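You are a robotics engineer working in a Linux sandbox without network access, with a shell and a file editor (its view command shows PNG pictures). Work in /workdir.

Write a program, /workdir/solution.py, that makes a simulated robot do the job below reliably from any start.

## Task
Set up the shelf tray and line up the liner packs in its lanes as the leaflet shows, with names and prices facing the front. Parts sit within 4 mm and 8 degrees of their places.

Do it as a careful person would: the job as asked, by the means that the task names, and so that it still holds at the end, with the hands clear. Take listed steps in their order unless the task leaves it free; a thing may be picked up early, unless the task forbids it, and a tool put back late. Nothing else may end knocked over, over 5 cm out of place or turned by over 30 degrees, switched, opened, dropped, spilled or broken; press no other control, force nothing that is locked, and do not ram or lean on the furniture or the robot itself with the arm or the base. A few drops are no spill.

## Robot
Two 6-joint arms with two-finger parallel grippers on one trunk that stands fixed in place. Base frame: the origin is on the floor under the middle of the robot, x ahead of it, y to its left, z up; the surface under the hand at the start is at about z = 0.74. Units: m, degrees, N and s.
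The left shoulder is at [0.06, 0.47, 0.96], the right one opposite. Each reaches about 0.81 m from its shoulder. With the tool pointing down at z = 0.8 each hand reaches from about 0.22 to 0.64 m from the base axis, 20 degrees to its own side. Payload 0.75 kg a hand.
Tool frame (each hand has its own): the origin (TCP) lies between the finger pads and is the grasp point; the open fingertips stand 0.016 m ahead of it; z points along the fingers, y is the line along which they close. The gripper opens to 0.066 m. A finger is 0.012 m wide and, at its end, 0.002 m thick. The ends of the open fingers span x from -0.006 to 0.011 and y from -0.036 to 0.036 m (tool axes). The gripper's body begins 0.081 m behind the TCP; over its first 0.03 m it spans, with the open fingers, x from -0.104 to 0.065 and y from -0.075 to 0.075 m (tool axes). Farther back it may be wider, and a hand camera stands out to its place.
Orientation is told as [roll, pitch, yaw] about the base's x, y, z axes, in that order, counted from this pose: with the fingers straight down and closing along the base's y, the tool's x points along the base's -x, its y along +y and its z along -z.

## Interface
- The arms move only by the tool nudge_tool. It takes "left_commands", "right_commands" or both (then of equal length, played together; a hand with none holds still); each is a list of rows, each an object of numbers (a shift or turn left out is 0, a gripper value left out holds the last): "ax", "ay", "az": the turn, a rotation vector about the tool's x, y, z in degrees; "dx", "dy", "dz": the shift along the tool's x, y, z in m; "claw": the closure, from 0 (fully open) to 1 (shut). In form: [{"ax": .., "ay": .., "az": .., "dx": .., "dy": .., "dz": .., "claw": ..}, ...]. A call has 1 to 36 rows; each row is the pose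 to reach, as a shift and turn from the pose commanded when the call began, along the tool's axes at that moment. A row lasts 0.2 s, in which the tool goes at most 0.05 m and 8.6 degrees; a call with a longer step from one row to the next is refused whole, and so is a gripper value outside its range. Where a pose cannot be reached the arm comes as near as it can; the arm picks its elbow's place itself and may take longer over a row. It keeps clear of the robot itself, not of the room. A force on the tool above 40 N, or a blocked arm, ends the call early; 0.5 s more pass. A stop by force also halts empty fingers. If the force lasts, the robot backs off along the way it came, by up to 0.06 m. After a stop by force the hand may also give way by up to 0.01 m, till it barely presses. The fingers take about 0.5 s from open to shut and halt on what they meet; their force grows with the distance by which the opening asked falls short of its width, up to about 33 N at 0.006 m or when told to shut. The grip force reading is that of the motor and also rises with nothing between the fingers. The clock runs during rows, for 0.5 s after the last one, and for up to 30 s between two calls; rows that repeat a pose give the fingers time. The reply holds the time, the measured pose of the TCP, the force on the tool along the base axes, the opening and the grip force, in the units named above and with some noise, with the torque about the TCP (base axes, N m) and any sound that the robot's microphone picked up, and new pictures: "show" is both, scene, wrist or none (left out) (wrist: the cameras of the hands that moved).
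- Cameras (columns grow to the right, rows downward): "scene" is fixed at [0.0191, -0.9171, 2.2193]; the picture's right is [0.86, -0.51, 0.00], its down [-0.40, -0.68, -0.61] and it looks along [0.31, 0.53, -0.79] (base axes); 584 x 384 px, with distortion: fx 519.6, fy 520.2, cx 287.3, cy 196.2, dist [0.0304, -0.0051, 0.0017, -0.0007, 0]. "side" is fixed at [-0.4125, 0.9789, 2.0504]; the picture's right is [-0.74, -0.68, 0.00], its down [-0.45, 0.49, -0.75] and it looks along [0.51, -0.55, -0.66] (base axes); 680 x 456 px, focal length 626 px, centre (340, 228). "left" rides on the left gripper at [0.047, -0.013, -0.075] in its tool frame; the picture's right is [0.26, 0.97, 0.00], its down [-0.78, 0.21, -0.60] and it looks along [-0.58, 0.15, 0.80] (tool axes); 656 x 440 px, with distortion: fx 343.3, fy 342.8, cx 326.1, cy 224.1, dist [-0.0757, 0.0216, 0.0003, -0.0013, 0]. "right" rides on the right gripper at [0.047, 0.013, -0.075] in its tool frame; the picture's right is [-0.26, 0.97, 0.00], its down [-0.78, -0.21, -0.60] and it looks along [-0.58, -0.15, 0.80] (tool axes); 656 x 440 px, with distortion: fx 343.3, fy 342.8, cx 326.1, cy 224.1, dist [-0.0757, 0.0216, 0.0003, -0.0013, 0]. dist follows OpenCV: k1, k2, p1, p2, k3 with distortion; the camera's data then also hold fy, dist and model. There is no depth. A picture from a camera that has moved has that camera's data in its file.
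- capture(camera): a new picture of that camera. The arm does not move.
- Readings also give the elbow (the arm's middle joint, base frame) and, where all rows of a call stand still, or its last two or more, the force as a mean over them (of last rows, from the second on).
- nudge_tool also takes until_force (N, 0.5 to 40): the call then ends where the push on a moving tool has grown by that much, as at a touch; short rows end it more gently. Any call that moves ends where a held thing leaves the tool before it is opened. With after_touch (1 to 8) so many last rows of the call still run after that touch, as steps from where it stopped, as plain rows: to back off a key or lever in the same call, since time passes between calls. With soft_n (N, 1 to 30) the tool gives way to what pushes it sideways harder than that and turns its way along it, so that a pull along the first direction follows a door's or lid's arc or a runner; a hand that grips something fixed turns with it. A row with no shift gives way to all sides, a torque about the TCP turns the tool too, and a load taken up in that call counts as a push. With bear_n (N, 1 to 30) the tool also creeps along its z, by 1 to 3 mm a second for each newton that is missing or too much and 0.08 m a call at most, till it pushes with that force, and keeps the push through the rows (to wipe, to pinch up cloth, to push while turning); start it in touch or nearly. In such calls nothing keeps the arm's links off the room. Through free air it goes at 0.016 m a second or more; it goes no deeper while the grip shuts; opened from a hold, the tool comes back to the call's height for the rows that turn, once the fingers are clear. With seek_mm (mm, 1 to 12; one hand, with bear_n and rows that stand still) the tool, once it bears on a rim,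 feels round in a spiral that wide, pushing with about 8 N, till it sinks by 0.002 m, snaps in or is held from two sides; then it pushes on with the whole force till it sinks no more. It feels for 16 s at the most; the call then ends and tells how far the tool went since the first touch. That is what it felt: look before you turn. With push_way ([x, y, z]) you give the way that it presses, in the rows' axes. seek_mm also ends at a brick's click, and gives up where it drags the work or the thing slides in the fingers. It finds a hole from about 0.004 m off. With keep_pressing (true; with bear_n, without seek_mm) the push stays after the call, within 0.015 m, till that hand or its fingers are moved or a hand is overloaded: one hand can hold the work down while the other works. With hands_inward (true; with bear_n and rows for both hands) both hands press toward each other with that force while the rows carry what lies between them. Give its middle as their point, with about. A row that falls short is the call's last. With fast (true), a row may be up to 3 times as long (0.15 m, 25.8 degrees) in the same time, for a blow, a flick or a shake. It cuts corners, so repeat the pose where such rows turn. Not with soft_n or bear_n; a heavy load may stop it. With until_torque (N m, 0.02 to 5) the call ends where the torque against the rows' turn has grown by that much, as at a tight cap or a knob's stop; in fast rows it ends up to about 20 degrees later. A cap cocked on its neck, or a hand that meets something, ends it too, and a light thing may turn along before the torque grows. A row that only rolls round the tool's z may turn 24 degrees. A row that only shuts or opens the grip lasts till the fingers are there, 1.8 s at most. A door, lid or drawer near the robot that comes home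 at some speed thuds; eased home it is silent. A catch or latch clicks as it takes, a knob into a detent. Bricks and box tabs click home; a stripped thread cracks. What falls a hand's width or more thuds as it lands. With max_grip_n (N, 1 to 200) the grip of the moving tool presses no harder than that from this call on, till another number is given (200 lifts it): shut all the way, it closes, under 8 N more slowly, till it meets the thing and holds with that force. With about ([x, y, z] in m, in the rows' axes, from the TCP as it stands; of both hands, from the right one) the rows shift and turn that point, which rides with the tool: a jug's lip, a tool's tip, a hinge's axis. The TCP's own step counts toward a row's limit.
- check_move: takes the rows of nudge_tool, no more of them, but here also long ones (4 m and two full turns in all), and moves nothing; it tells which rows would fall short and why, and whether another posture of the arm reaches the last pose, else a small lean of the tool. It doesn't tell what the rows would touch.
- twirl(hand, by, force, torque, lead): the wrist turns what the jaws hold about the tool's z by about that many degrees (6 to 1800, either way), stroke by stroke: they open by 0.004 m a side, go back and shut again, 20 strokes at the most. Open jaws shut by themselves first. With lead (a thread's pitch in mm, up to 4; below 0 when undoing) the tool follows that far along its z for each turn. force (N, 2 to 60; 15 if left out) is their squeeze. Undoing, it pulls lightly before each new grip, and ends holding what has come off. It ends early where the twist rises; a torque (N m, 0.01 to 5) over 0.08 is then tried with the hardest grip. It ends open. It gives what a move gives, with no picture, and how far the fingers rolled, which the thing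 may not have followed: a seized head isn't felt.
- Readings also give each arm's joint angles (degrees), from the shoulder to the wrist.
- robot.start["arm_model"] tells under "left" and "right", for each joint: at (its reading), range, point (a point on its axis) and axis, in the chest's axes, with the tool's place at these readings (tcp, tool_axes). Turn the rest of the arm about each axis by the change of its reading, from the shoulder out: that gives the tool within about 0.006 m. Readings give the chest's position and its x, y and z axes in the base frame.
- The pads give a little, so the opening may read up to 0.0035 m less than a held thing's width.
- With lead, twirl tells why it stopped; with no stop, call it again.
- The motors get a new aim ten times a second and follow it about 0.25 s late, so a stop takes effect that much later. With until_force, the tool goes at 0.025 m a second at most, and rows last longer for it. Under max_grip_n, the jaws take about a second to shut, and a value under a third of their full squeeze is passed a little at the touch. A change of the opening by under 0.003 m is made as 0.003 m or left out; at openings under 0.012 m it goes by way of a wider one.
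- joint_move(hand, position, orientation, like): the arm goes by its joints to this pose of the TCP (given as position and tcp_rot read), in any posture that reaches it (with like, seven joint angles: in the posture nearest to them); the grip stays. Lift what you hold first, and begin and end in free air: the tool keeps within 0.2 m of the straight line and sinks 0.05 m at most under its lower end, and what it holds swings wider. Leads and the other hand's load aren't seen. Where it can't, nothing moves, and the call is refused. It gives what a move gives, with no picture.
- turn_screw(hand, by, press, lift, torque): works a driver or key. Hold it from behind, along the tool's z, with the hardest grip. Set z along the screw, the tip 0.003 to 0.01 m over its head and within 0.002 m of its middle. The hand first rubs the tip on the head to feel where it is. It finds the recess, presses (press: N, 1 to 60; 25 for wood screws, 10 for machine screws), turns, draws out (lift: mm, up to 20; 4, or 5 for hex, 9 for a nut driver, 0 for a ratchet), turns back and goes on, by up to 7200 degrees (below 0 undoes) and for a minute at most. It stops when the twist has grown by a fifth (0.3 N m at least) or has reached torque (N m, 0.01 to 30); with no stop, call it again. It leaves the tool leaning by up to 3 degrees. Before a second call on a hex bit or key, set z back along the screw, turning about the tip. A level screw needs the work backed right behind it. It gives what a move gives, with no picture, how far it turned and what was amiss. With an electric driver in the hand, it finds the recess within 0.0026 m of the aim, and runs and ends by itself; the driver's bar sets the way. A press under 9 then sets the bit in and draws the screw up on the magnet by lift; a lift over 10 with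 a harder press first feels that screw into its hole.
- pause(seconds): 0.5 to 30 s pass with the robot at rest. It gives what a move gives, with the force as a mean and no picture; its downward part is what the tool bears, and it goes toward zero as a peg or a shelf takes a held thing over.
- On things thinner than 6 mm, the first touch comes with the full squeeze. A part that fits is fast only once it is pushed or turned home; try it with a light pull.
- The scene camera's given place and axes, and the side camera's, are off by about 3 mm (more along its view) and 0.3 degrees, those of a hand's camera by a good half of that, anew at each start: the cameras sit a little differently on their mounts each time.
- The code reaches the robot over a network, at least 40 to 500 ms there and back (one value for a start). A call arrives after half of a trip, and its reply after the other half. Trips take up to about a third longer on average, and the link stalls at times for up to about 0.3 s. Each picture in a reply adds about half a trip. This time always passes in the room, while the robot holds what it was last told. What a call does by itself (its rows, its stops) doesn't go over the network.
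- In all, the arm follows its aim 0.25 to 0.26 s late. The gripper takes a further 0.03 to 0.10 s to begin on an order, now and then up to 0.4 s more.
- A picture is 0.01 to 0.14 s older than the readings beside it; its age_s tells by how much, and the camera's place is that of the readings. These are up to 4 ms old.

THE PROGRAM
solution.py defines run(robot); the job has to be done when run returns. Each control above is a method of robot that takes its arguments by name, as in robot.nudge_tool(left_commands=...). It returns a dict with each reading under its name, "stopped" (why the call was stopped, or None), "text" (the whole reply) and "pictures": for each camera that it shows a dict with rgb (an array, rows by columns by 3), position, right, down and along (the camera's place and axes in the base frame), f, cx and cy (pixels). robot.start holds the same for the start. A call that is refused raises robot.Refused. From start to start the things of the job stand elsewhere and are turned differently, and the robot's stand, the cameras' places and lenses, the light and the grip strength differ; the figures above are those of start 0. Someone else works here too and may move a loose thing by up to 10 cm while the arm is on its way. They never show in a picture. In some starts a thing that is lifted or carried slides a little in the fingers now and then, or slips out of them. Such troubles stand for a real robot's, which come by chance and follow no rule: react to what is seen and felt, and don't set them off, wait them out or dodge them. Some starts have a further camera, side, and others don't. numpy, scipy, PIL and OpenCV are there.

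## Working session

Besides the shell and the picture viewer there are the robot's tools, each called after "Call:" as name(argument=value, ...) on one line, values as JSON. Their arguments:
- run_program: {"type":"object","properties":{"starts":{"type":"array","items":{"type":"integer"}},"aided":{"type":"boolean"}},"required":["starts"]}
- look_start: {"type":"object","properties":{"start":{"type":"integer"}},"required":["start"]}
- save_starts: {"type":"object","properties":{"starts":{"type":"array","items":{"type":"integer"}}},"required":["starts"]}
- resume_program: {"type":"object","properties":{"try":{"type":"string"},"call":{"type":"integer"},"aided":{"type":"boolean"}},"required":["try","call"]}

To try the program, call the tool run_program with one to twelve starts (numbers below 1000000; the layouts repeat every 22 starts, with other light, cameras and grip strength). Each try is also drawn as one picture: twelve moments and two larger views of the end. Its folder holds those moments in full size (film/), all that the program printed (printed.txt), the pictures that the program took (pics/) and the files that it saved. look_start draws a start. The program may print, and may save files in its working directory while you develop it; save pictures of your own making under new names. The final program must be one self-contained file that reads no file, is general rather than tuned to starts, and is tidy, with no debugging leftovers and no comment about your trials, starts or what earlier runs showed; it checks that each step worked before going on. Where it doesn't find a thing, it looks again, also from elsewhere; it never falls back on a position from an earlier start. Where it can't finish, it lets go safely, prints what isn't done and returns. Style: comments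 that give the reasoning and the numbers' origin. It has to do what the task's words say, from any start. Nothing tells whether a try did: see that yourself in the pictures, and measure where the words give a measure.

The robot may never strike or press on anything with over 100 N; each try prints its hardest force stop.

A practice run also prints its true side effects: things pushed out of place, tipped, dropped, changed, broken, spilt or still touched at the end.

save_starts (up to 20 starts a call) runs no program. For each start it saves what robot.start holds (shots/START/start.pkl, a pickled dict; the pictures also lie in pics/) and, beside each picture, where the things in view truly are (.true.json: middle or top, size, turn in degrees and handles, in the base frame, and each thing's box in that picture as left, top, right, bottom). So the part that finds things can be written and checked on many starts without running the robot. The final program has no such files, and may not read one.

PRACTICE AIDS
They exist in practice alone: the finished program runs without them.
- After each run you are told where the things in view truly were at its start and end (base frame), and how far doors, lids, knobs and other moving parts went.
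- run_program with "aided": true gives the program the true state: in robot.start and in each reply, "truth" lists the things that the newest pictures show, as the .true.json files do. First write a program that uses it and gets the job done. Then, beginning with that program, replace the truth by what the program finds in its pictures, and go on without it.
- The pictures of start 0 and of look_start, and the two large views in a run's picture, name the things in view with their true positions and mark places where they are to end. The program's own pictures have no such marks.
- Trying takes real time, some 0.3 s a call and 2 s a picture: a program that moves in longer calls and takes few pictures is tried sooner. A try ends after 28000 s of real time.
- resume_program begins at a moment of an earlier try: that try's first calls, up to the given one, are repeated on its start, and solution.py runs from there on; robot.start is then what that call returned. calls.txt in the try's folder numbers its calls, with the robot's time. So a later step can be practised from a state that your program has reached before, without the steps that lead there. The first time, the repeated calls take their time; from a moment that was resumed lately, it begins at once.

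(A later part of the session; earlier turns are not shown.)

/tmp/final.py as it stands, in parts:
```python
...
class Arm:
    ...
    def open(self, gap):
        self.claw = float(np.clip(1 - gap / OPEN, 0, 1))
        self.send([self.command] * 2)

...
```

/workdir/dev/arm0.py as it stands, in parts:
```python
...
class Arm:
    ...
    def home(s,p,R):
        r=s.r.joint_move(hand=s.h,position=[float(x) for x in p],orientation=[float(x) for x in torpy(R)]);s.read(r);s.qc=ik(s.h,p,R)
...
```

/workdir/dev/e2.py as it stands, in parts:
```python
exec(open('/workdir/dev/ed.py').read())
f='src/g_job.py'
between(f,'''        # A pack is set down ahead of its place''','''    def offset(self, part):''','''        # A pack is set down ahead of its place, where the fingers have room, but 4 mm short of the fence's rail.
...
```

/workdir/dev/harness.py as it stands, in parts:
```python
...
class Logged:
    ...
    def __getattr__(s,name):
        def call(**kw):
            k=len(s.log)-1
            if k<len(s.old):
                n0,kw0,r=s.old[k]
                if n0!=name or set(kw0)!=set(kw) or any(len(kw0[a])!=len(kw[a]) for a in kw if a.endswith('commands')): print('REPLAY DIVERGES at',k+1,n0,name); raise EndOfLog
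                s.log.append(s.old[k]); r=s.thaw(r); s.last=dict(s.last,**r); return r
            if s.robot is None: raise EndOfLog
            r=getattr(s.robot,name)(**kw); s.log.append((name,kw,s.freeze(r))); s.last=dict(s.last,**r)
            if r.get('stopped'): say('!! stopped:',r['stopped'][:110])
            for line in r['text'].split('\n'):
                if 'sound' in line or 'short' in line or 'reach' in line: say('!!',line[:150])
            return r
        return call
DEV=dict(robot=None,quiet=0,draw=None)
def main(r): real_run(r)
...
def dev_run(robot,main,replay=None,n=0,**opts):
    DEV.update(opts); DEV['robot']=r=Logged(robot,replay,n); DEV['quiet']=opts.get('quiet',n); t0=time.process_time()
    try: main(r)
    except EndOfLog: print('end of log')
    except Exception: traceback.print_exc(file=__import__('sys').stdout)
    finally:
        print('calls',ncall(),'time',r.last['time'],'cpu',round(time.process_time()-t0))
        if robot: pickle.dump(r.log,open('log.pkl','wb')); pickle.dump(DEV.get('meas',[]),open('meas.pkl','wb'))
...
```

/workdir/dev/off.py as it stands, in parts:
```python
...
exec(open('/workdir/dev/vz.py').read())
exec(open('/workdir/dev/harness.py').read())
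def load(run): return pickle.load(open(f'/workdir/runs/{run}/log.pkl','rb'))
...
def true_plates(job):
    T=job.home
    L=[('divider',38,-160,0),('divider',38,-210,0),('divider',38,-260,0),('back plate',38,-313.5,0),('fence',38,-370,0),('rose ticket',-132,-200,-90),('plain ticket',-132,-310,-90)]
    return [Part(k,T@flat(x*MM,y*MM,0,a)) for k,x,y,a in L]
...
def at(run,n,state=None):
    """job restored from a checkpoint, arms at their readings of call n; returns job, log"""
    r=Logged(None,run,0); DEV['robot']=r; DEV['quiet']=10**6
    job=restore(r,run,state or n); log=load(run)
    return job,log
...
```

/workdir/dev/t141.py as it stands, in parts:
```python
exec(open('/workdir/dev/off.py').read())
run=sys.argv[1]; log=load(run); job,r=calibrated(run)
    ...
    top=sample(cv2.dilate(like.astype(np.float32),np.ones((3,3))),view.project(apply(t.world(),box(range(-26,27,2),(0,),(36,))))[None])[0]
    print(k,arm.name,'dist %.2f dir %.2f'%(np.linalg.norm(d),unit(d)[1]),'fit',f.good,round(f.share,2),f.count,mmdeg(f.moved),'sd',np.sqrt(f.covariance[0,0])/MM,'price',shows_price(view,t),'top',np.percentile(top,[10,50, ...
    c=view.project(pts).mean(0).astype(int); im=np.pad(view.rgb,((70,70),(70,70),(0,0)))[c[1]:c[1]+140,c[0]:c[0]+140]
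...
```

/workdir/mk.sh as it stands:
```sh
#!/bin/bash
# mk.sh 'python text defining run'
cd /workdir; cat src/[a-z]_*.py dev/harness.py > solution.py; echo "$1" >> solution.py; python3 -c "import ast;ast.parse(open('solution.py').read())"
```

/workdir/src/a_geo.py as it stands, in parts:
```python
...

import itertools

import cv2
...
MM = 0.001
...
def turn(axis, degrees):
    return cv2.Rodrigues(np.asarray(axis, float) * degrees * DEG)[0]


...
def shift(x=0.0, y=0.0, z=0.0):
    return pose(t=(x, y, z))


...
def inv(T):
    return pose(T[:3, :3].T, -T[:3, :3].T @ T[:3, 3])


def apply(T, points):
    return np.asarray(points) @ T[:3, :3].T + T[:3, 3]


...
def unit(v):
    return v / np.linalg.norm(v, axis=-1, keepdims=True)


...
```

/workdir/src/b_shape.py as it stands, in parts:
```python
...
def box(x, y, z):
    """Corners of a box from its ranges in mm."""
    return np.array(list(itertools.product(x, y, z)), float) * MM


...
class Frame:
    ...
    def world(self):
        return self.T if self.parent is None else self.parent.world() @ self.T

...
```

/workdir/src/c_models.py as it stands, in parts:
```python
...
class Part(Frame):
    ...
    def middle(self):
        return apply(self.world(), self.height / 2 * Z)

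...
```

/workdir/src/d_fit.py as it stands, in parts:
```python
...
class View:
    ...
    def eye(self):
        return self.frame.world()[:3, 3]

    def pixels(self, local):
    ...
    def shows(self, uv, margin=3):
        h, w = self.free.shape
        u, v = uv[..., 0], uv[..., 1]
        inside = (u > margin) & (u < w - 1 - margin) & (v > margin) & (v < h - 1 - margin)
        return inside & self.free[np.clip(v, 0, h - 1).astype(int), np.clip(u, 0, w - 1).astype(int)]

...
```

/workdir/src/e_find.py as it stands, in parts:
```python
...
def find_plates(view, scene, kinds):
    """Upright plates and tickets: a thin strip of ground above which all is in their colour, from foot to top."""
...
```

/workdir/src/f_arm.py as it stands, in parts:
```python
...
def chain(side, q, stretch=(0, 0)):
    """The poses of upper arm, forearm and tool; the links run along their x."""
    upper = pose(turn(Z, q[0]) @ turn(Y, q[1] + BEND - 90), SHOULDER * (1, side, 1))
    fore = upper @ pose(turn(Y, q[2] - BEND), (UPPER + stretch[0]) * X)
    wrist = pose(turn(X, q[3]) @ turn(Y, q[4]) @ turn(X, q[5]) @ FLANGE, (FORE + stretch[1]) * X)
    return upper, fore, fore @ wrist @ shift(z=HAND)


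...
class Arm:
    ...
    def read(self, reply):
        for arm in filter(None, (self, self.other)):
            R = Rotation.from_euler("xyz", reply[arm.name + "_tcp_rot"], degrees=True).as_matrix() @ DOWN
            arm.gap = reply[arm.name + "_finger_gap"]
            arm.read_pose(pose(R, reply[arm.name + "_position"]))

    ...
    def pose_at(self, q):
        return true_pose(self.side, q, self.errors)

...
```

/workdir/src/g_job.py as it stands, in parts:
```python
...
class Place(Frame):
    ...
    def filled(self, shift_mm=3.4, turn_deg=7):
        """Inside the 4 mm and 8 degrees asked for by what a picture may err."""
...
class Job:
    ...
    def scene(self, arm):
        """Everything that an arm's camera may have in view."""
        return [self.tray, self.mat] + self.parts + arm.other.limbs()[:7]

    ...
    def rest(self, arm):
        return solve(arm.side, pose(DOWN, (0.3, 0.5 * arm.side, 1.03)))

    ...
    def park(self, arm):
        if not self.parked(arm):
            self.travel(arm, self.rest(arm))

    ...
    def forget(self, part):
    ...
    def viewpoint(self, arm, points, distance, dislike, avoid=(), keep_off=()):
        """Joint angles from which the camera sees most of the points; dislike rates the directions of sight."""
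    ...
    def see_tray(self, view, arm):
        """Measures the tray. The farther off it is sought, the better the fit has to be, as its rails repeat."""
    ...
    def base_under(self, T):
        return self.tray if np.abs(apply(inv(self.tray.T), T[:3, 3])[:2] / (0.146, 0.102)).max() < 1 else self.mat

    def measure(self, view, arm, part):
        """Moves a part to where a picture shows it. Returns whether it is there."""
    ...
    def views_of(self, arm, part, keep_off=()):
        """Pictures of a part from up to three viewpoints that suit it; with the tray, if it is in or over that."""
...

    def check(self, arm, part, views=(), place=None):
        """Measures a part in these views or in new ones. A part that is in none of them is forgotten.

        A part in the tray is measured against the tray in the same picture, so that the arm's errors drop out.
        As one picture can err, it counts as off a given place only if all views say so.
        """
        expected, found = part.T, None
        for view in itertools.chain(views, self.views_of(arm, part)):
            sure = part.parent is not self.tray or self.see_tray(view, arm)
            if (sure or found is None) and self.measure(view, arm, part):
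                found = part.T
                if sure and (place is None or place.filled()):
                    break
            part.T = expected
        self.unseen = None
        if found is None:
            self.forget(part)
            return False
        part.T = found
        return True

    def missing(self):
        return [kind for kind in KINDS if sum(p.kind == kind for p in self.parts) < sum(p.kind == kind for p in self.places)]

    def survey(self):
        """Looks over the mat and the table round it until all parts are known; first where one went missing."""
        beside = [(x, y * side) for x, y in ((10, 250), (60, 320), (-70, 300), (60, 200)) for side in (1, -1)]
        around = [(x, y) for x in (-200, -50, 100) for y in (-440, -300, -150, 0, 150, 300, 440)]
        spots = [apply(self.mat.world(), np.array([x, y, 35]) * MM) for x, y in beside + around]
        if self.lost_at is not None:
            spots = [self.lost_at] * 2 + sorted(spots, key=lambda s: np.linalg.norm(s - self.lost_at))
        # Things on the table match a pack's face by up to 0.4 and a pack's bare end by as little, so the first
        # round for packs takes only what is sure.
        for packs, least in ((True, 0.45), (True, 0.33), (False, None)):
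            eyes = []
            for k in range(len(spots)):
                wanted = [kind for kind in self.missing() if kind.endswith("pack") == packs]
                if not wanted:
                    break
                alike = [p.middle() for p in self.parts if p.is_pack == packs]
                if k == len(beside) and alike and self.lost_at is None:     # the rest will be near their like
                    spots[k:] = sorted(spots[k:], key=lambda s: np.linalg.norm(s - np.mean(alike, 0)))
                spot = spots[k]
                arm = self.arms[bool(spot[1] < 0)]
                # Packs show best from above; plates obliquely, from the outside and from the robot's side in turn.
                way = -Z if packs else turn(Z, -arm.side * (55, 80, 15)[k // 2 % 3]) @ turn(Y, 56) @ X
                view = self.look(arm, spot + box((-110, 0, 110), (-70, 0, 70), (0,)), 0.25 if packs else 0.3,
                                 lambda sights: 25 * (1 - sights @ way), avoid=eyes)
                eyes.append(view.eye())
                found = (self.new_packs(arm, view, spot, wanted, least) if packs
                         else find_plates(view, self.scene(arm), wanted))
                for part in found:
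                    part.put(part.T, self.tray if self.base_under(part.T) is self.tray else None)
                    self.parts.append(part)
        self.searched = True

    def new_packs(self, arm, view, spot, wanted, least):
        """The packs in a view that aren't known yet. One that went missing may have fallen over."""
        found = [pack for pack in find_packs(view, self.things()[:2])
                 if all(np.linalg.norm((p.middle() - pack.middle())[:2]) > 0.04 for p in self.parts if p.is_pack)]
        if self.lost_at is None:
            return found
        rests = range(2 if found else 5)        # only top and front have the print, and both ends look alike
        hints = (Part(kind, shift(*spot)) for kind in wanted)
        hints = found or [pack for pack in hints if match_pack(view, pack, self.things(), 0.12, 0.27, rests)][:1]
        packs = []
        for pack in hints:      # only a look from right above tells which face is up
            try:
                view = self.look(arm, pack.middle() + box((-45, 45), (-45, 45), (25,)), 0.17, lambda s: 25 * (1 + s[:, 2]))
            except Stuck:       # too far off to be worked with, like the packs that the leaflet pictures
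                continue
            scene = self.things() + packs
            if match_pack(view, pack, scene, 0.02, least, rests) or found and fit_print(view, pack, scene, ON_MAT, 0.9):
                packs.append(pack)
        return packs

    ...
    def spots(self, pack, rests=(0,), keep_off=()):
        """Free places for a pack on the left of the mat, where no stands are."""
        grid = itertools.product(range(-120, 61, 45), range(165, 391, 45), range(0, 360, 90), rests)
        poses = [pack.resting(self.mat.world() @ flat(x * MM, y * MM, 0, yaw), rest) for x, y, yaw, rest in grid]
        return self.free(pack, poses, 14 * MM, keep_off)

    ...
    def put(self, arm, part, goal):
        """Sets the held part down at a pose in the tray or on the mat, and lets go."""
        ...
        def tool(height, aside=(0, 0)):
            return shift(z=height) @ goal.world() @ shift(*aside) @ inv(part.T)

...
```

View /workdir/v/a.png

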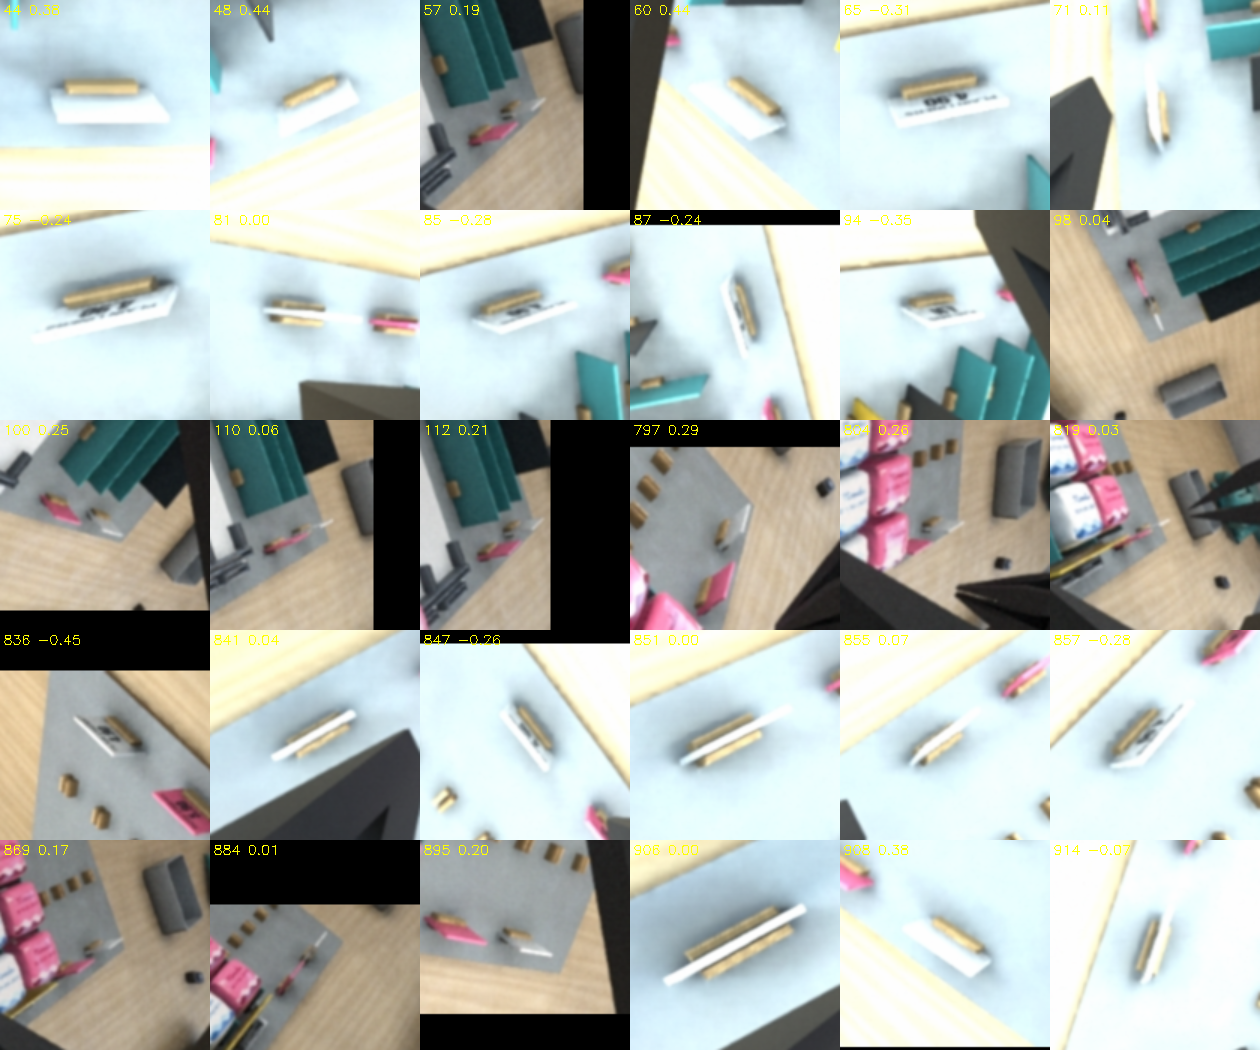

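```bash
cd /workdir && ls runs | wc -l && du -sh runs shots 2>/dev/null; df -h /workdir | tail -1; ls shots | wc -l; cat > dev/t142.py <<'E'
import glob,os,re,cv2,numpy as np
best={}
for d in sorted(glob.glob('/workdir/runs/0*_start*')):
    s=int(d.split('start')[1]); 
    if len(glob.glob(d+'/pics/*.png'))>40: best[s]=d
rows=[]
for s,d in sorted(best.items()):
    r=[s]
    for cam in('left','right'):
        F=sorted(glob.glob(f'{d}/pics/*_{cam}.png'))[1:13]
        im=np.array([cv2.imread(f)[::6,::6,1] for f in F])
        r+=[np.percentile(im,70),(im>250).mean()]
    rows.append(r)
rows=np.array(rows); np.set_printoptions(precision=2,suppress=True,linewidth=200)
print(len(rows)); 
for c in(1,3): print(np.percentile(rows[:,c],[0,5,25,50,75,90,95,100]))
o=np.argsort(-np.maximum(rows[:,1],rows[:,3]))[:16]
for i in o: print(rows[i],best[int(rows[i,0])][14:])
print(np.corrcoef(rows[:,1],rows[:,3])[0,1])
E
python3 dev/t142.py
```

```text
225
26G	runs
95M	shots
/dev/vda        252G   28G   54G  35% /
20Traceback (most recent call last):
  File "/workdir/dev/t142.py", line 12, in <module>
    r+=[np.percentile(im,70),(im>250).mean()]
        ~~~~~~~~~~~~~^^^^^^^
    return _quantile_unchecked(
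        a, q, axis, out, overwrite_input, method, keepdims, weights)
    return _ureduce(a,
                    func=_quantile_ureduce_func,
    ...<5 lines>...
                    overwrite_input=overwrite_input,
                    method=method)
    r = func(a, **kwargs)
    result = _quantile(arr,
                       quantiles=q,
    ...<2 lines>...
                       out=out,
                       weights=wgt)
    slices_having_nans = np.isnan(arr[-1, ...])
                                  ~~~^^^^^^^^^
IndexError: index -1 is out of bounds for axis 0 with size 0
```

```bash
cd /workdir && ls runs/057_start162/pics | head -12; ls runs/057_start162/pics | grep -c png; sed -i "s/F=sorted(glob.glob(f'{d}\/pics\/\*_{cam}.png'))\[1:13\]/F=sorted(glob.glob(f'{d}\/pics\/*_{cam}.png'))[1:13] or glob.glob(f'{d}\/pics\/*.png')[:1]/; s/im=np.array(\[cv2.imread(f)\[::6,::6,1\] for f in F\])/im=np.concatenate([cv2.imread(f)[::6,::6,1].ravel() for f in F])/" dev/t142.py && python3 dev/t142.py
```

```text
000_left.json
000_left.png
000_right.json
000_right.png
000_scene.json
000_scene.png
000_side.json
000_side.png
003_scene.json
003_scene.png
004_side.json
004_side.png
223
166
[ 98.   122.   135.   144.   153.75 165.   169.   236.  ]
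[108.   123.   135.25 144.   153.   161.   166.75 252.  ]
[162.   159.     0.04 252.     0.3 ] 058_start162
[106.   236.     0.26 149.     0.  ] 048_start106
[ 46.   199.     0.14 163.     0.01] 040_start46
[ 51.   191.     0.13 154.     0.01] 040_start51
[ 42.   181.     0.08 184.     0.06] 037_start42
[ 69.   160.     0.01 176.     0.06] 041_start69
[109.   166.     0.08 176.     0.08] 049_start109
[  4.   144.     0.   175.     0.09] 022_start4
[161.   173.     0.1  164.     0.04] 057_start161
[ 80.   164.     0.03 172.     0.06] 043_start80
[ 41.   162.     0.02 170.     0.04] 037_start41
[121.   168.     0.04 170.     0.05] 053_start121
[107.   170.     0.03 141.     0.  ] 049_start107
[ 31.   169.     0.05 163.     0.04] 032_start31
[ 45.   169.     0.02 141.     0.  ] 040_start45
[122.   169.     0.08 150.     0.01] 052_start122
0.45758906870774313
```

```bash
cd /workdir && python3 - <<'E'
p='src/g_job.py'; s=open(p).read()
old=s[s.index('    def check(self, arm, part, views=(), place=None):'):s.index('    def missing(self):')]
new='''    def sight(self, arm, part, views=(), place=None):
        """Measures a part in these views or in new ones. Returns whether it is in any of them.

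        A part in the tray is measured against the tray in the same picture, so that the arm's errors drop out.
        As one picture can err, it counts as off a given place only if all views say so.
        """
        expected, found = part.T, None
        for view in itertools.chain(views, self.views_of(arm, part)):
            sure = part.parent is not self.tray or self.see_tray(view, arm)
            if (sure or found is None) and self.measure(view, arm, part):
                found = part.T
                if sure and (place is None or place.filled()):
                    break
            part.T = expected
        part.T = expected if found is None else found
        return found is not None

    def check(self, arm, part, views=(), place=None):
        """Measures a part anew, and forgets it if it isn't to be seen. Returns whether it is."""
        found = self.sight(arm, part, views, place)
        if not found and not part.is_pack:      # a camera that overexposes loses the white ticket against the mat
            self.park(arm)
            with contextlib.suppress(Stuck):    # the other hand may not get near enough
                found = self.sight(arm.other, part, place=place)
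            self.park(arm.other)
        self.unseen = None
        if not found:
            self.forget(part)
        return found

'''
s=s.replace(old,new)
old=s[s.index('        # Things on the table match a pack'):s.index('    def new_packs(')]
new='''        # Things on the table match a pack's face by up to 0.4 and a pack's bare end by as little, so the first
        # round for packs takes only what is sure. The second one for plates is left to the farther hand's camera.
        for packs, least, far in ((True, 0.45, False), (True, 0.33, False), (False, None, False), (False, None, True)):
            eyes = []
            for k in range(len(spots)):
                wanted = [kind for kind in self.missing() if kind.endswith("pack") == packs]
                if not wanted:
                    break
                alike = [p.middle() for p in self.parts if p.is_pack == packs]
                if k == len(beside) and alike and self.lost_at is None:     # the rest will be near their like
                    spots[k:] = sorted(spots[k:], key=lambda s: np.linalg.norm(s - np.mean(alike, 0)))
                spot = spots[k]
                arm = self.arms[bool(spot[1] < 0) != far]
                if far:
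                    self.park(arm.other)
                # Packs show best from above; plates obliquely, from the arm's side and from the robot's in turn.
                way = -Z if packs else turn(Z, -arm.side * (55, 80, 15)[k // 2 % 3]) @ turn(Y, 56) @ X
                try:
                    view = self.look(arm, spot + box((-110, 0, 110), (-70, 0, 70), (0,)), 0.25 if packs else 0.3,
                                     lambda sights: 25 * (1 - sights @ way), avoid=eyes)
                except Stuck:       # the spots overlap, so one may be left out
                    continue
                eyes.append(view.eye())
                found = (self.new_packs(arm, view, spot, wanted, least) if packs
                         else find_plates(view, self.scene(arm), wanted))
                for part in found:
                    part.put(part.T, self.tray if self.base_under(part.T) is self.tray else None)
                    self.parts.append(part)
        self.searched = True

'''
s=s.replace(old,new); open(p,'w').write(s)
p='src/a_geo.py'; s=open(p).read(); s=s.replace('import itertools\n','import contextlib\nimport itertools\n'); open(p,'w').write(s)
# harness: simulated overexposure
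p='dev/harness.py'; s=open(p).read()
s=s.replace("r=getattr(s.robot,name)(**kw); s.log.append","r=getattr(s.robot,name)(**kw); r=dazzle(r); s.log.append")
s=s.replace("DEV=dict(robot=None","""def dazzle(r):
    for cam,target in DEV.get('dazzle',{}).items():
        if cam in r.get('pictures',{}):
            im=np.asarray(r['pictures'][cam]['rgb'],float); r['pictures'][cam]['rgb']=np.clip(im*target,0,255).astype('uint8')
    return r
DEV=dict(robot=None""")
open(p,'w').write(s)
E
cat > dev/t143.py <<'E'
# which viewpoints does the far arm get?
exec(open('/workdir/dev/off.py').read())
for dy in (0,-0.1):
    job,log=at('058_start162',797)
    job.tray.T=shift(y=dy)@job.tray.T; job.home=shift(y=dy)@job.home; job.mat.put(job.home@shift(2*MM))
    for p in job.parts:
        if p.parent is None: p.T=shift(y=dy)@p.T
    tick=true_plates(job)[-1]; arm=job.arms[0]
    for a in job.arms: a.q=job.rest(a); a.tool.T=a.pose_at(a.q)
    beside = [(x, y * side) for x, y in ((10, 250), (60, 320), (-70, 300), (60, 200)) for side in (1, -1)]
    around = [(x, y) for x in (-200, -50, 100) for y in (-440, -300, -150, 0, 150, 300, 440)]
    eyes=[]
    def tell(q,*a):
        T=arm.pose_at(q)@arm.mount; d=apply(inv(tick.world()),T[:3,3]); eyes.append(T[:3,3])
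        uv=arm.lens.pixels(apply(inv(T)@tick.world(),box((-28,28),(0,),(10,36))))
        print(dy,*a,'eye',T[:3,3]/MM,'dist %.2f dir %.2f'%(np.linalg.norm(d),unit(d)[1]),'dy %.2f'%(T[1,3]-tick.T[1,3]),'shows',arm.lens.shows(uv).all())
    for k,(x,y) in enumerate(beside+around):
        spot=apply(job.mat.world(),np.array([x,y,35])*MM)
        if spot[1]>=0: continue
        way=turn(Z, -arm.side * (55, 80, 15)[k // 2 % 3]) @ turn(Y, 56) @ X
        try: tell(job.viewpoint(arm,spot + box((-110, 0, 110), (-70, 0, 70), (0,)),0.3,lambda s:25*(1-s@way),avoid=eyes),k,x,y)
        except Stuck as e: print(dy,k,x,y,e)
    def look(a,*aim,**lim):
        q=job.viewpoint(a,*aim,**lim); tell(q,'check'); return type('V',(),dict(eye=lambda s:eyes[-1]))()
    job.look=look
    try: list(job.views_of(arm,tick))
    except Stuck as e: print(e)
E
python3 dev/t143.py
```

```text
0 1 10 -250 eye [ 449.9  -13.9 1106.2] dist 0.44 dir 0.08 dy 0.25 shows True
0 3 60 -320 eye [ 543.5  100.8 1123.9] dist 0.54 dir 0.24 dy 0.36 shows False
0 5 -70 -300 eye [ 350.9 -144.8 1031.6] dist 0.31 dir -0.20 dy 0.12 shows True
0 7 60 -200 eye [ 525.1   -7.4 1031.6] dist 0.40 dir 0.28 dy 0.26 shows False
0 8 -200 -440 eye [ 300.  -111.9 1205.6] dist 0.50 dir -0.23 dy 0.15 shows True
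0 9 -200 -300 eye [ 311.8  -38.1 1106.2] dist 0.44 dir -0.24 dy 0.22 shows True
0 10 -200 -150 eye [ 191.7  -45.7 1031.8] dist 0.42 dir -0.53 dy 0.22 shows False
0 15 -50 -440 eye [ 449.2 -107.2 1043.7] dist 0.34 dir 0.10 dy 0.16 shows True
0 16 -50 -300 eye [ 290.  -176.4  983.7] dist 0.28 dir -0.45 dy 0.09 shows True
0 17 -50 -150 eye [289.8 -26.6 983.9] dist 0.36 dir -0.35 dy 0.24 shows True
0 22 100 -440 eye [ 359.  -148.8 1123.9] dist 0.40 dir -0.14 dy 0.11 shows True
0 23 100 -300 eye [ 293.4 -122.6 1124.3] dist 0.42 dir -0.29 dy 0.14 shows True
0 24 100 -150 eye [537.8  90.6 983.6] dist 0.44 dir 0.28 dy 0.35 shows False
0 check eye [319.6 -96.7 944.2] dist 0.27 dir -0.35 dy 0.17 shows True
0 check eye [ 223.3 -101.5  997.5] dist 0.35 dir -0.54 dy 0.16 shows True
0 check eye [ 321.1  -99.2 1051.3] dist 0.36 dir -0.26 dy 0.16 shows True
-0.1 1 10 -250 eye [ 414.6  -51.5 1043.8] dist 0.43 dir -0.00 dy 0.31 shows True
-0.1 3 60 -320 eye [ 543.3    0.8 1124. ] dist 0.54 dir 0.24 dy 0.36 shows False
-0.1 5 -70 -300 eye [ 257.6 -166.4 1044. ] dist 0.39 dir -0.41 dy 0.20 shows True
-0.1 7 60 -200 eye [ 466.4   -5.4 1205.6] dist 0.58 dir 0.09 dy 0.36 shows False
-0.1 8 -200 -440 eye [ 283.9 -119.6 1124. ] dist 0.47 dir -0.28 dy 0.24 shows True
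-0.1 9 -200 -300 eye [ 300.   -71.9 1205.6] dist 0.55 dir -0.21 dy 0.29 shows True
-0.1 10 -200 -150 eye [ 182.4  -62.8 1106.4] dist 0.52 dir -0.45 dy 0.30 shows False
-0.1 11 -200 0 eye [ 191.5    4.3 1031.8] dist 0.52 dir -0.43 dy 0.37 shows False
-0.1 15 -50 -440 eye [ 433.5 -119.4 1124. ] dist 0.45 dir 0.04 dy 0.24 shows True
-0.1 16 -50 -300 eye [ 209.3 -108.9 1124.3] dist 0.50 dir -0.41 dy 0.25 shows True
-0.1 17 -50 -150 eye [ 289.8 -126.4  983.8] dist 0.36 dir -0.35 dy 0.24 shows False
-0.1 18 -50 0 eye [ 470.   112.5 1031.6] dist 0.56 dir 0.10 dy 0.48 shows False
-0.1 22 100 -440 the left camera finds no viewpoint
-0.1 23 100 -300 eye [ 358.8 -108.8 1123.9] dist 0.46 dir -0.12 dy 0.25 shows False
-0.1 24 100 -150 eye [ 459.4  125.3 1124.4] dist 0.62 dir 0.07 dy 0.49 shows True
-0.1 25 100 0 eye [ 564.8   92.5 1031.7] dist 0.56 dir 0.27 dy 0.46 shows False
-0.1 check eye [ 290.1 -145.4  997.3] dist 0.35 dir -0.35 dy 0.22 shows True
-0.1 check eye [ 223.3 -201.5  997.4] dist 0.35 dir -0.54 dy 0.16 shows True
-0.1 check eye [ 371.5 -115.9  997.4] dist 0.35 dir -0.12 dy 0.25 shows True
```

```bash
cd /workdir && cat > /tmp/run_def.txt <<'E'
def run(robot):
    s=int(os.getcwd().split('start')[-1].split('/')[0]) if 'start' in os.getcwd() else None
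    print('cwd',os.getcwd())
    dev_run(robot,main,bad=1,file=1)
E
./mk.sh 'def run(robot): print(os.getcwd()); dev_run(robot,main,bad=1,file=1)'
```

```text
(no output)
```

Call:
run_program(starts=[162,106], aided=true)

```text
start 162: the program ran to its end; ended at 2022 s after 829 calls; force stops 0; side effects: none; picture: runs/059_start162/film.png
truly, at the start (base frame, m): lane divider middle [0.588, -0.11, 0.769], turned -90.0 degrees; lane divider middle [0.588, -0.16, 0.769], turned -90.0 degrees; lane divider middle [0.588, -0.21, 0.769], turned -90.0 degrees; tall back plate middle [0.588, -0.264, 0.783], turned 0.0 degrees; low front fence middle [0.588, -0.32, 0.767], turned 0.0 degrees; plain liner pack middle [0.657, 0.414, 0.778], turned -101.0 degrees; plain liner pack middle [0.658, 0.215, 0.778], turned -86.0 degrees; plain liner pack middle [0.54, 0.328, 0.778], turned 13.0 degrees; plain liner pack middle [0.448, 0.32, 0.778], turned -93.0 degrees; price ticket middle [0.418, -0.26, 0.766], turned -90.0 degrees; rose liner pack middle [0.658, 0.32, 0.778], turned -96.0 degrees; rose liner pack middle [0.553, 0.425, 0.778], turned -92.0 degrees; rose liner pack middle [0.553, 0.215, 0.778], turned -91.0 degrees; rose liner pack middle [0.448, 0.215, 0.778], turned -96.0 degrees; price ticket middle [0.418, -0.15, 0.766], turned -90.0 degrees; shelf tray middle [0.55, 0.05, 0.757], turned -90.0 degrees
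truly, at the end (base frame, m): lane divider middle [0.559, 0.138, 0.775], turned -90.0 degrees; lane divider middle [0.558, 0.05, 0.775], turned -90.0 degrees; lane divider middle [0.557, -0.039, 0.775], turned -90.0 degrees; tall back plate middle [0.687, 0.049, 0.789], turned 90.0 degrees; low front fence middle [0.43, 0.05, 0.773], turned 90.0 degrees; plain liner pack middle [0.528, 0.095, 0.784], turned -90.0 degrees; plain liner pack middle [0.469, 0.094, 0.784], turned -89.0 degrees; plain liner pack middle [0.589, 0.094, 0.784], turned -90.0 degrees; plain liner pack middle [0.646, 0.093, 0.784], turned -90.0 degrees; price ticket middle [0.414, 0.094, 0.772], turned -91.0 degrees; rose liner pack middle [0.469, 0.005, 0.784], turned -90.0 degrees; rose liner pack middle [0.587, 0.006, 0.784], turned -90.0 degrees; rose liner pack middle [0.529, 0.005, 0.784], turned -90.0 degrees; rose liner pack middle [0.645, 0.005, 0.784], turned -90.0 degrees; price ticket middle [0.414, 0.008, 0.772], turned -90.0 degrees; security tag middle [0.248, -0.64, 0.75], turned -110.0 degrees
/workdir/runs/059_start162
All parts are in their places.
calls 829 time 2021.9 cpu 82

start 106: the program ran to its end; ended at 2041 s after 877 calls; force stops 0; side effects: none; picture: runs/059_start106/film.png
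truly, at the start (base frame, m): lane divider middle [0.588, -0.16, 0.769], turned -90.0 degrees; lane divider middle [0.588, -0.21, 0.769], turned -90.0 degrees; lane divider middle [0.588, -0.26, 0.769], turned -90.0 degrees; tall back plate middle [0.588, -0.314, 0.783], turned 0.0 degrees; low front fence middle [0.588, -0.37, 0.767], turned 0.0 degrees; plain liner pack middle [0.652, 0.363, 0.778], turned -37.0 degrees; plain liner pack middle [0.658, 0.165, 0.778], turned -86.0 degrees; plain liner pack middle [0.553, 0.27, 0.778], turned -90.0 degrees; plain liner pack middle [0.448, 0.27, 0.778], turned -93.0 degrees; price ticket middle [0.418, -0.31, 0.766], turned -90.0 degrees; rose liner pack middle [0.674, 0.259, 0.778], turned 168.0 degrees; rose liner pack middle [0.553, 0.375, 0.778], turned -92.0 degrees; rose liner pack middle [0.553, 0.165, 0.778], turned -91.0 degrees; rose liner pack middle [0.448, 0.165, 0.778], turned -96.0 degrees; price ticket middle [0.418, -0.2, 0.766], turned -90.0 degrees; shelf tray middle [0.55, 0.0, 0.757], turned -90.0 degrees
truly, at the end (base frame, m): lane divider middle [0.556, 0.089, 0.775], turned -90.0 degrees; lane divider middle [0.556, 0.001, 0.775], turned -90.0 degrees; lane divider middle [0.556, -0.087, 0.775], turned -90.0 degrees; tall back plate middle [0.685, 0.002, 0.789], turned 90.0 degrees; low front fence middle [0.428, 0.0, 0.773], turned 90.0 degrees; plain liner pack middle [0.528, 0.044, 0.784], turned -89.0 degrees; plain liner pack middle [0.468, 0.046, 0.784], turned -89.0 degrees; plain liner pack middle [0.586, 0.044, 0.784], turned -89.0 degrees; plain liner pack middle [0.643, 0.046, 0.784], turned -89.0 degrees; price ticket middle [0.413, 0.045, 0.772], turned -90.0 degrees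; rose liner pack middle [0.469, -0.045, 0.784], turned -89.0 degrees; rose liner pack middle [0.527, -0.045, 0.784], turned -89.0 degrees; rose liner pack middle [0.643, -0.043, 0.784], turned -90.0 degrees; rose liner pack middle [0.585, -0.045, 0.784], turned -89.0 degrees; price ticket middle [0.413, -0.043, 0.772], turned -89.0 degrees; security tag middle [0.248, -0.69, 0.75], turned -110.0 degrees
/workdir/runs/059_start106
All parts are in their places.
calls 877 time 2041.2 cpu 89
```

```bash
cd /workdir && grep -v "BAD" runs/059_start162/say.txt | tail -32 | cut -c1-170; ./mk.sh 'def run(robot): s=int(os.getcwd().split("start")[-1]); d=[dict(right=1.85),dict(left=1.85),dict(left=1.4,right=1.4)][s%3]; print(d); dev_run(robot,main,bad=1,file=1,dazzle=d)'
```

```text
[701]  put at [-122.     0.     8.5] tip [-57.9   0.   24.5] tilt 6 lean 0 cam -0.1
[716]   released fence[423,46,754,90] true-est [5.7 3.6 0.5] yaw 90.0 tilt 5
[716] DONE fence [-1.   2.8  0.4 -1.2  0.  -0.1] TRUE [-0.  -1.   0.5] yaw 90.0 tilt 5 t 1746.2
[716] grasp R plain ticket[414,-263,748,-90] tip [ 0.  0. 22.] tilt -12 lean 0 cam 0.2
[720]    measure r False plain ticket[415,-263,748,-90]  true-est [3.5 3.4 0. ] yaw -90.0 tilt 0
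[722]    measure r False plain ticket[415,-263,748,-90]  true-est [3.5 3.4 0. ] yaw -90.0 tilt 0
[724]    measure r False plain ticket[415,-263,748,-90]  true-est [3.5 3.4 0. ] yaw -90.0 tilt 0
[738]  put at [-136.8  -44.2    5.5] tip [-0.2 -0.  22.3] tilt -12 lean 0 cam 0.2
[745]    measure l False plain ticket[411,3,753,-90] held true-est [3.1 4.5 1.5] yaw -90.0 tilt 0
[755]   released plain ticket[410,3,754,-90] true-est [3.7 3.6 0.5] yaw -90.0 tilt 0
[755] grasp L plain ticket[410,3,754,-90] tip [ 0.  0. 22.] tilt 12 lean -0 cam 0.2
[758]    measure l False plain ticket[410,4,753,-90]  true-est [3.9 3.2 0.5] yaw -90.0 tilt 0
[767]  put at [-136.8   44.2    5.5] tip [ 0.7 -0.  22.8] tilt 12 lean -0 cam 0.2
[777]    measure r False plain ticket[411,91,754,-90] held true-est [ 2.8  2.5 -0.5] yaw -90.0 tilt 1
[781]   released plain ticket[411,91,753,-90] true-est [2.4 2.6 0.5] yaw -91.0 tilt 0
[781] DONE plain ticket [ 0.1  0.4 -0.  -0.6 -0.1 -0. ] TRUE [ 0.2 -0.2  0.5] yaw -91.0 tilt 0 t 1913.1
[781] grasp R rose ticket[411,-157,748,-91] tip [ 0.  0. 22.] tilt -12 lean 0 cam 0.2
[791]  put at [-136.8  -44.2    5.5] tip [-0.2 -0.  22.5] tilt -12 lean 0 cam 0.2
[803]   released rose ticket[411,4,753,-90] true-est [3.1 4.4 0.5] yaw -90.0 tilt 0
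[803] DONE rose ticket [-0.4  0.5  0.1 -0.3 -0.1 -0.1] TRUE [-2.2 -0.2  0.5] yaw -90.0 tilt 0 t 1968.1
[828] INSPECT plain pack True [ 0.4 -0.9 -0.4 -0.1 -0.1  1.2] TRUE [ 1.2 -1.5  1. ] yaw -90.0 tilt 0
[828] INSPECT plain pack True [-0.2  0.5  0.3  0.  -0.   0.7] TRUE [0.2 0.6 1. ] yaw -90.0 tilt 0
[828] INSPECT plain pack True [-1.3 -0.9  0.5 -0.1 -0.   0.6] TRUE [-0.8 -1.3  1. ] yaw -90.0 tilt 0
[828] INSPECT plain pack True [ 0.7 -1.1  0.3 -0.   0.   0.9] TRUE [ 0.2 -1.2  1. ] yaw -89.0 tilt 0
[828] INSPECT rose pack True [-1.8 -2.  -0.1 -0.1 -0.1  0.5] TRUE [ 0.8 -2.5  1. ] yaw -90.0 tilt 0
[828] INSPECT rose pack True [-2.1  0.2 -0.1  0.  -0.1  1.1] TRUE [-0.2 -1.4  1. ] yaw -90.0 tilt 0
[828] INSPECT rose pack True [-0.   0.8 -0.4 -0.  -0.   0.4] TRUE [ 0.8 -0.3  1. ] yaw -90.0 tilt 0
[828] INSPECT rose pack True [ 0.3  0.  -0.5 -0.1 -0.1  0.7] TRUE [ 0.8 -1.2  1. ] yaw -90.0 tilt 0
[828] INSPECT fence True [-0.6 -1.3 -0.4  5.8  0.1  0. ] TRUE [0.  1.  0.5] yaw 90.0 tilt 5
[828] INSPECT plain ticket True [ 1.   0.2 -0.4 -0.4 -0.1 -0.3] TRUE [ 0.2 -0.2  0.5] yaw -91.0 tilt 0
[828] INSPECT rose ticket True [-1.1 -0.9 -0.4  3.5 -0.1  0.1] TRUE [-2.2 -0.2  0.5] yaw -90.0 tilt 0
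[828] FREE HANDS after None
```

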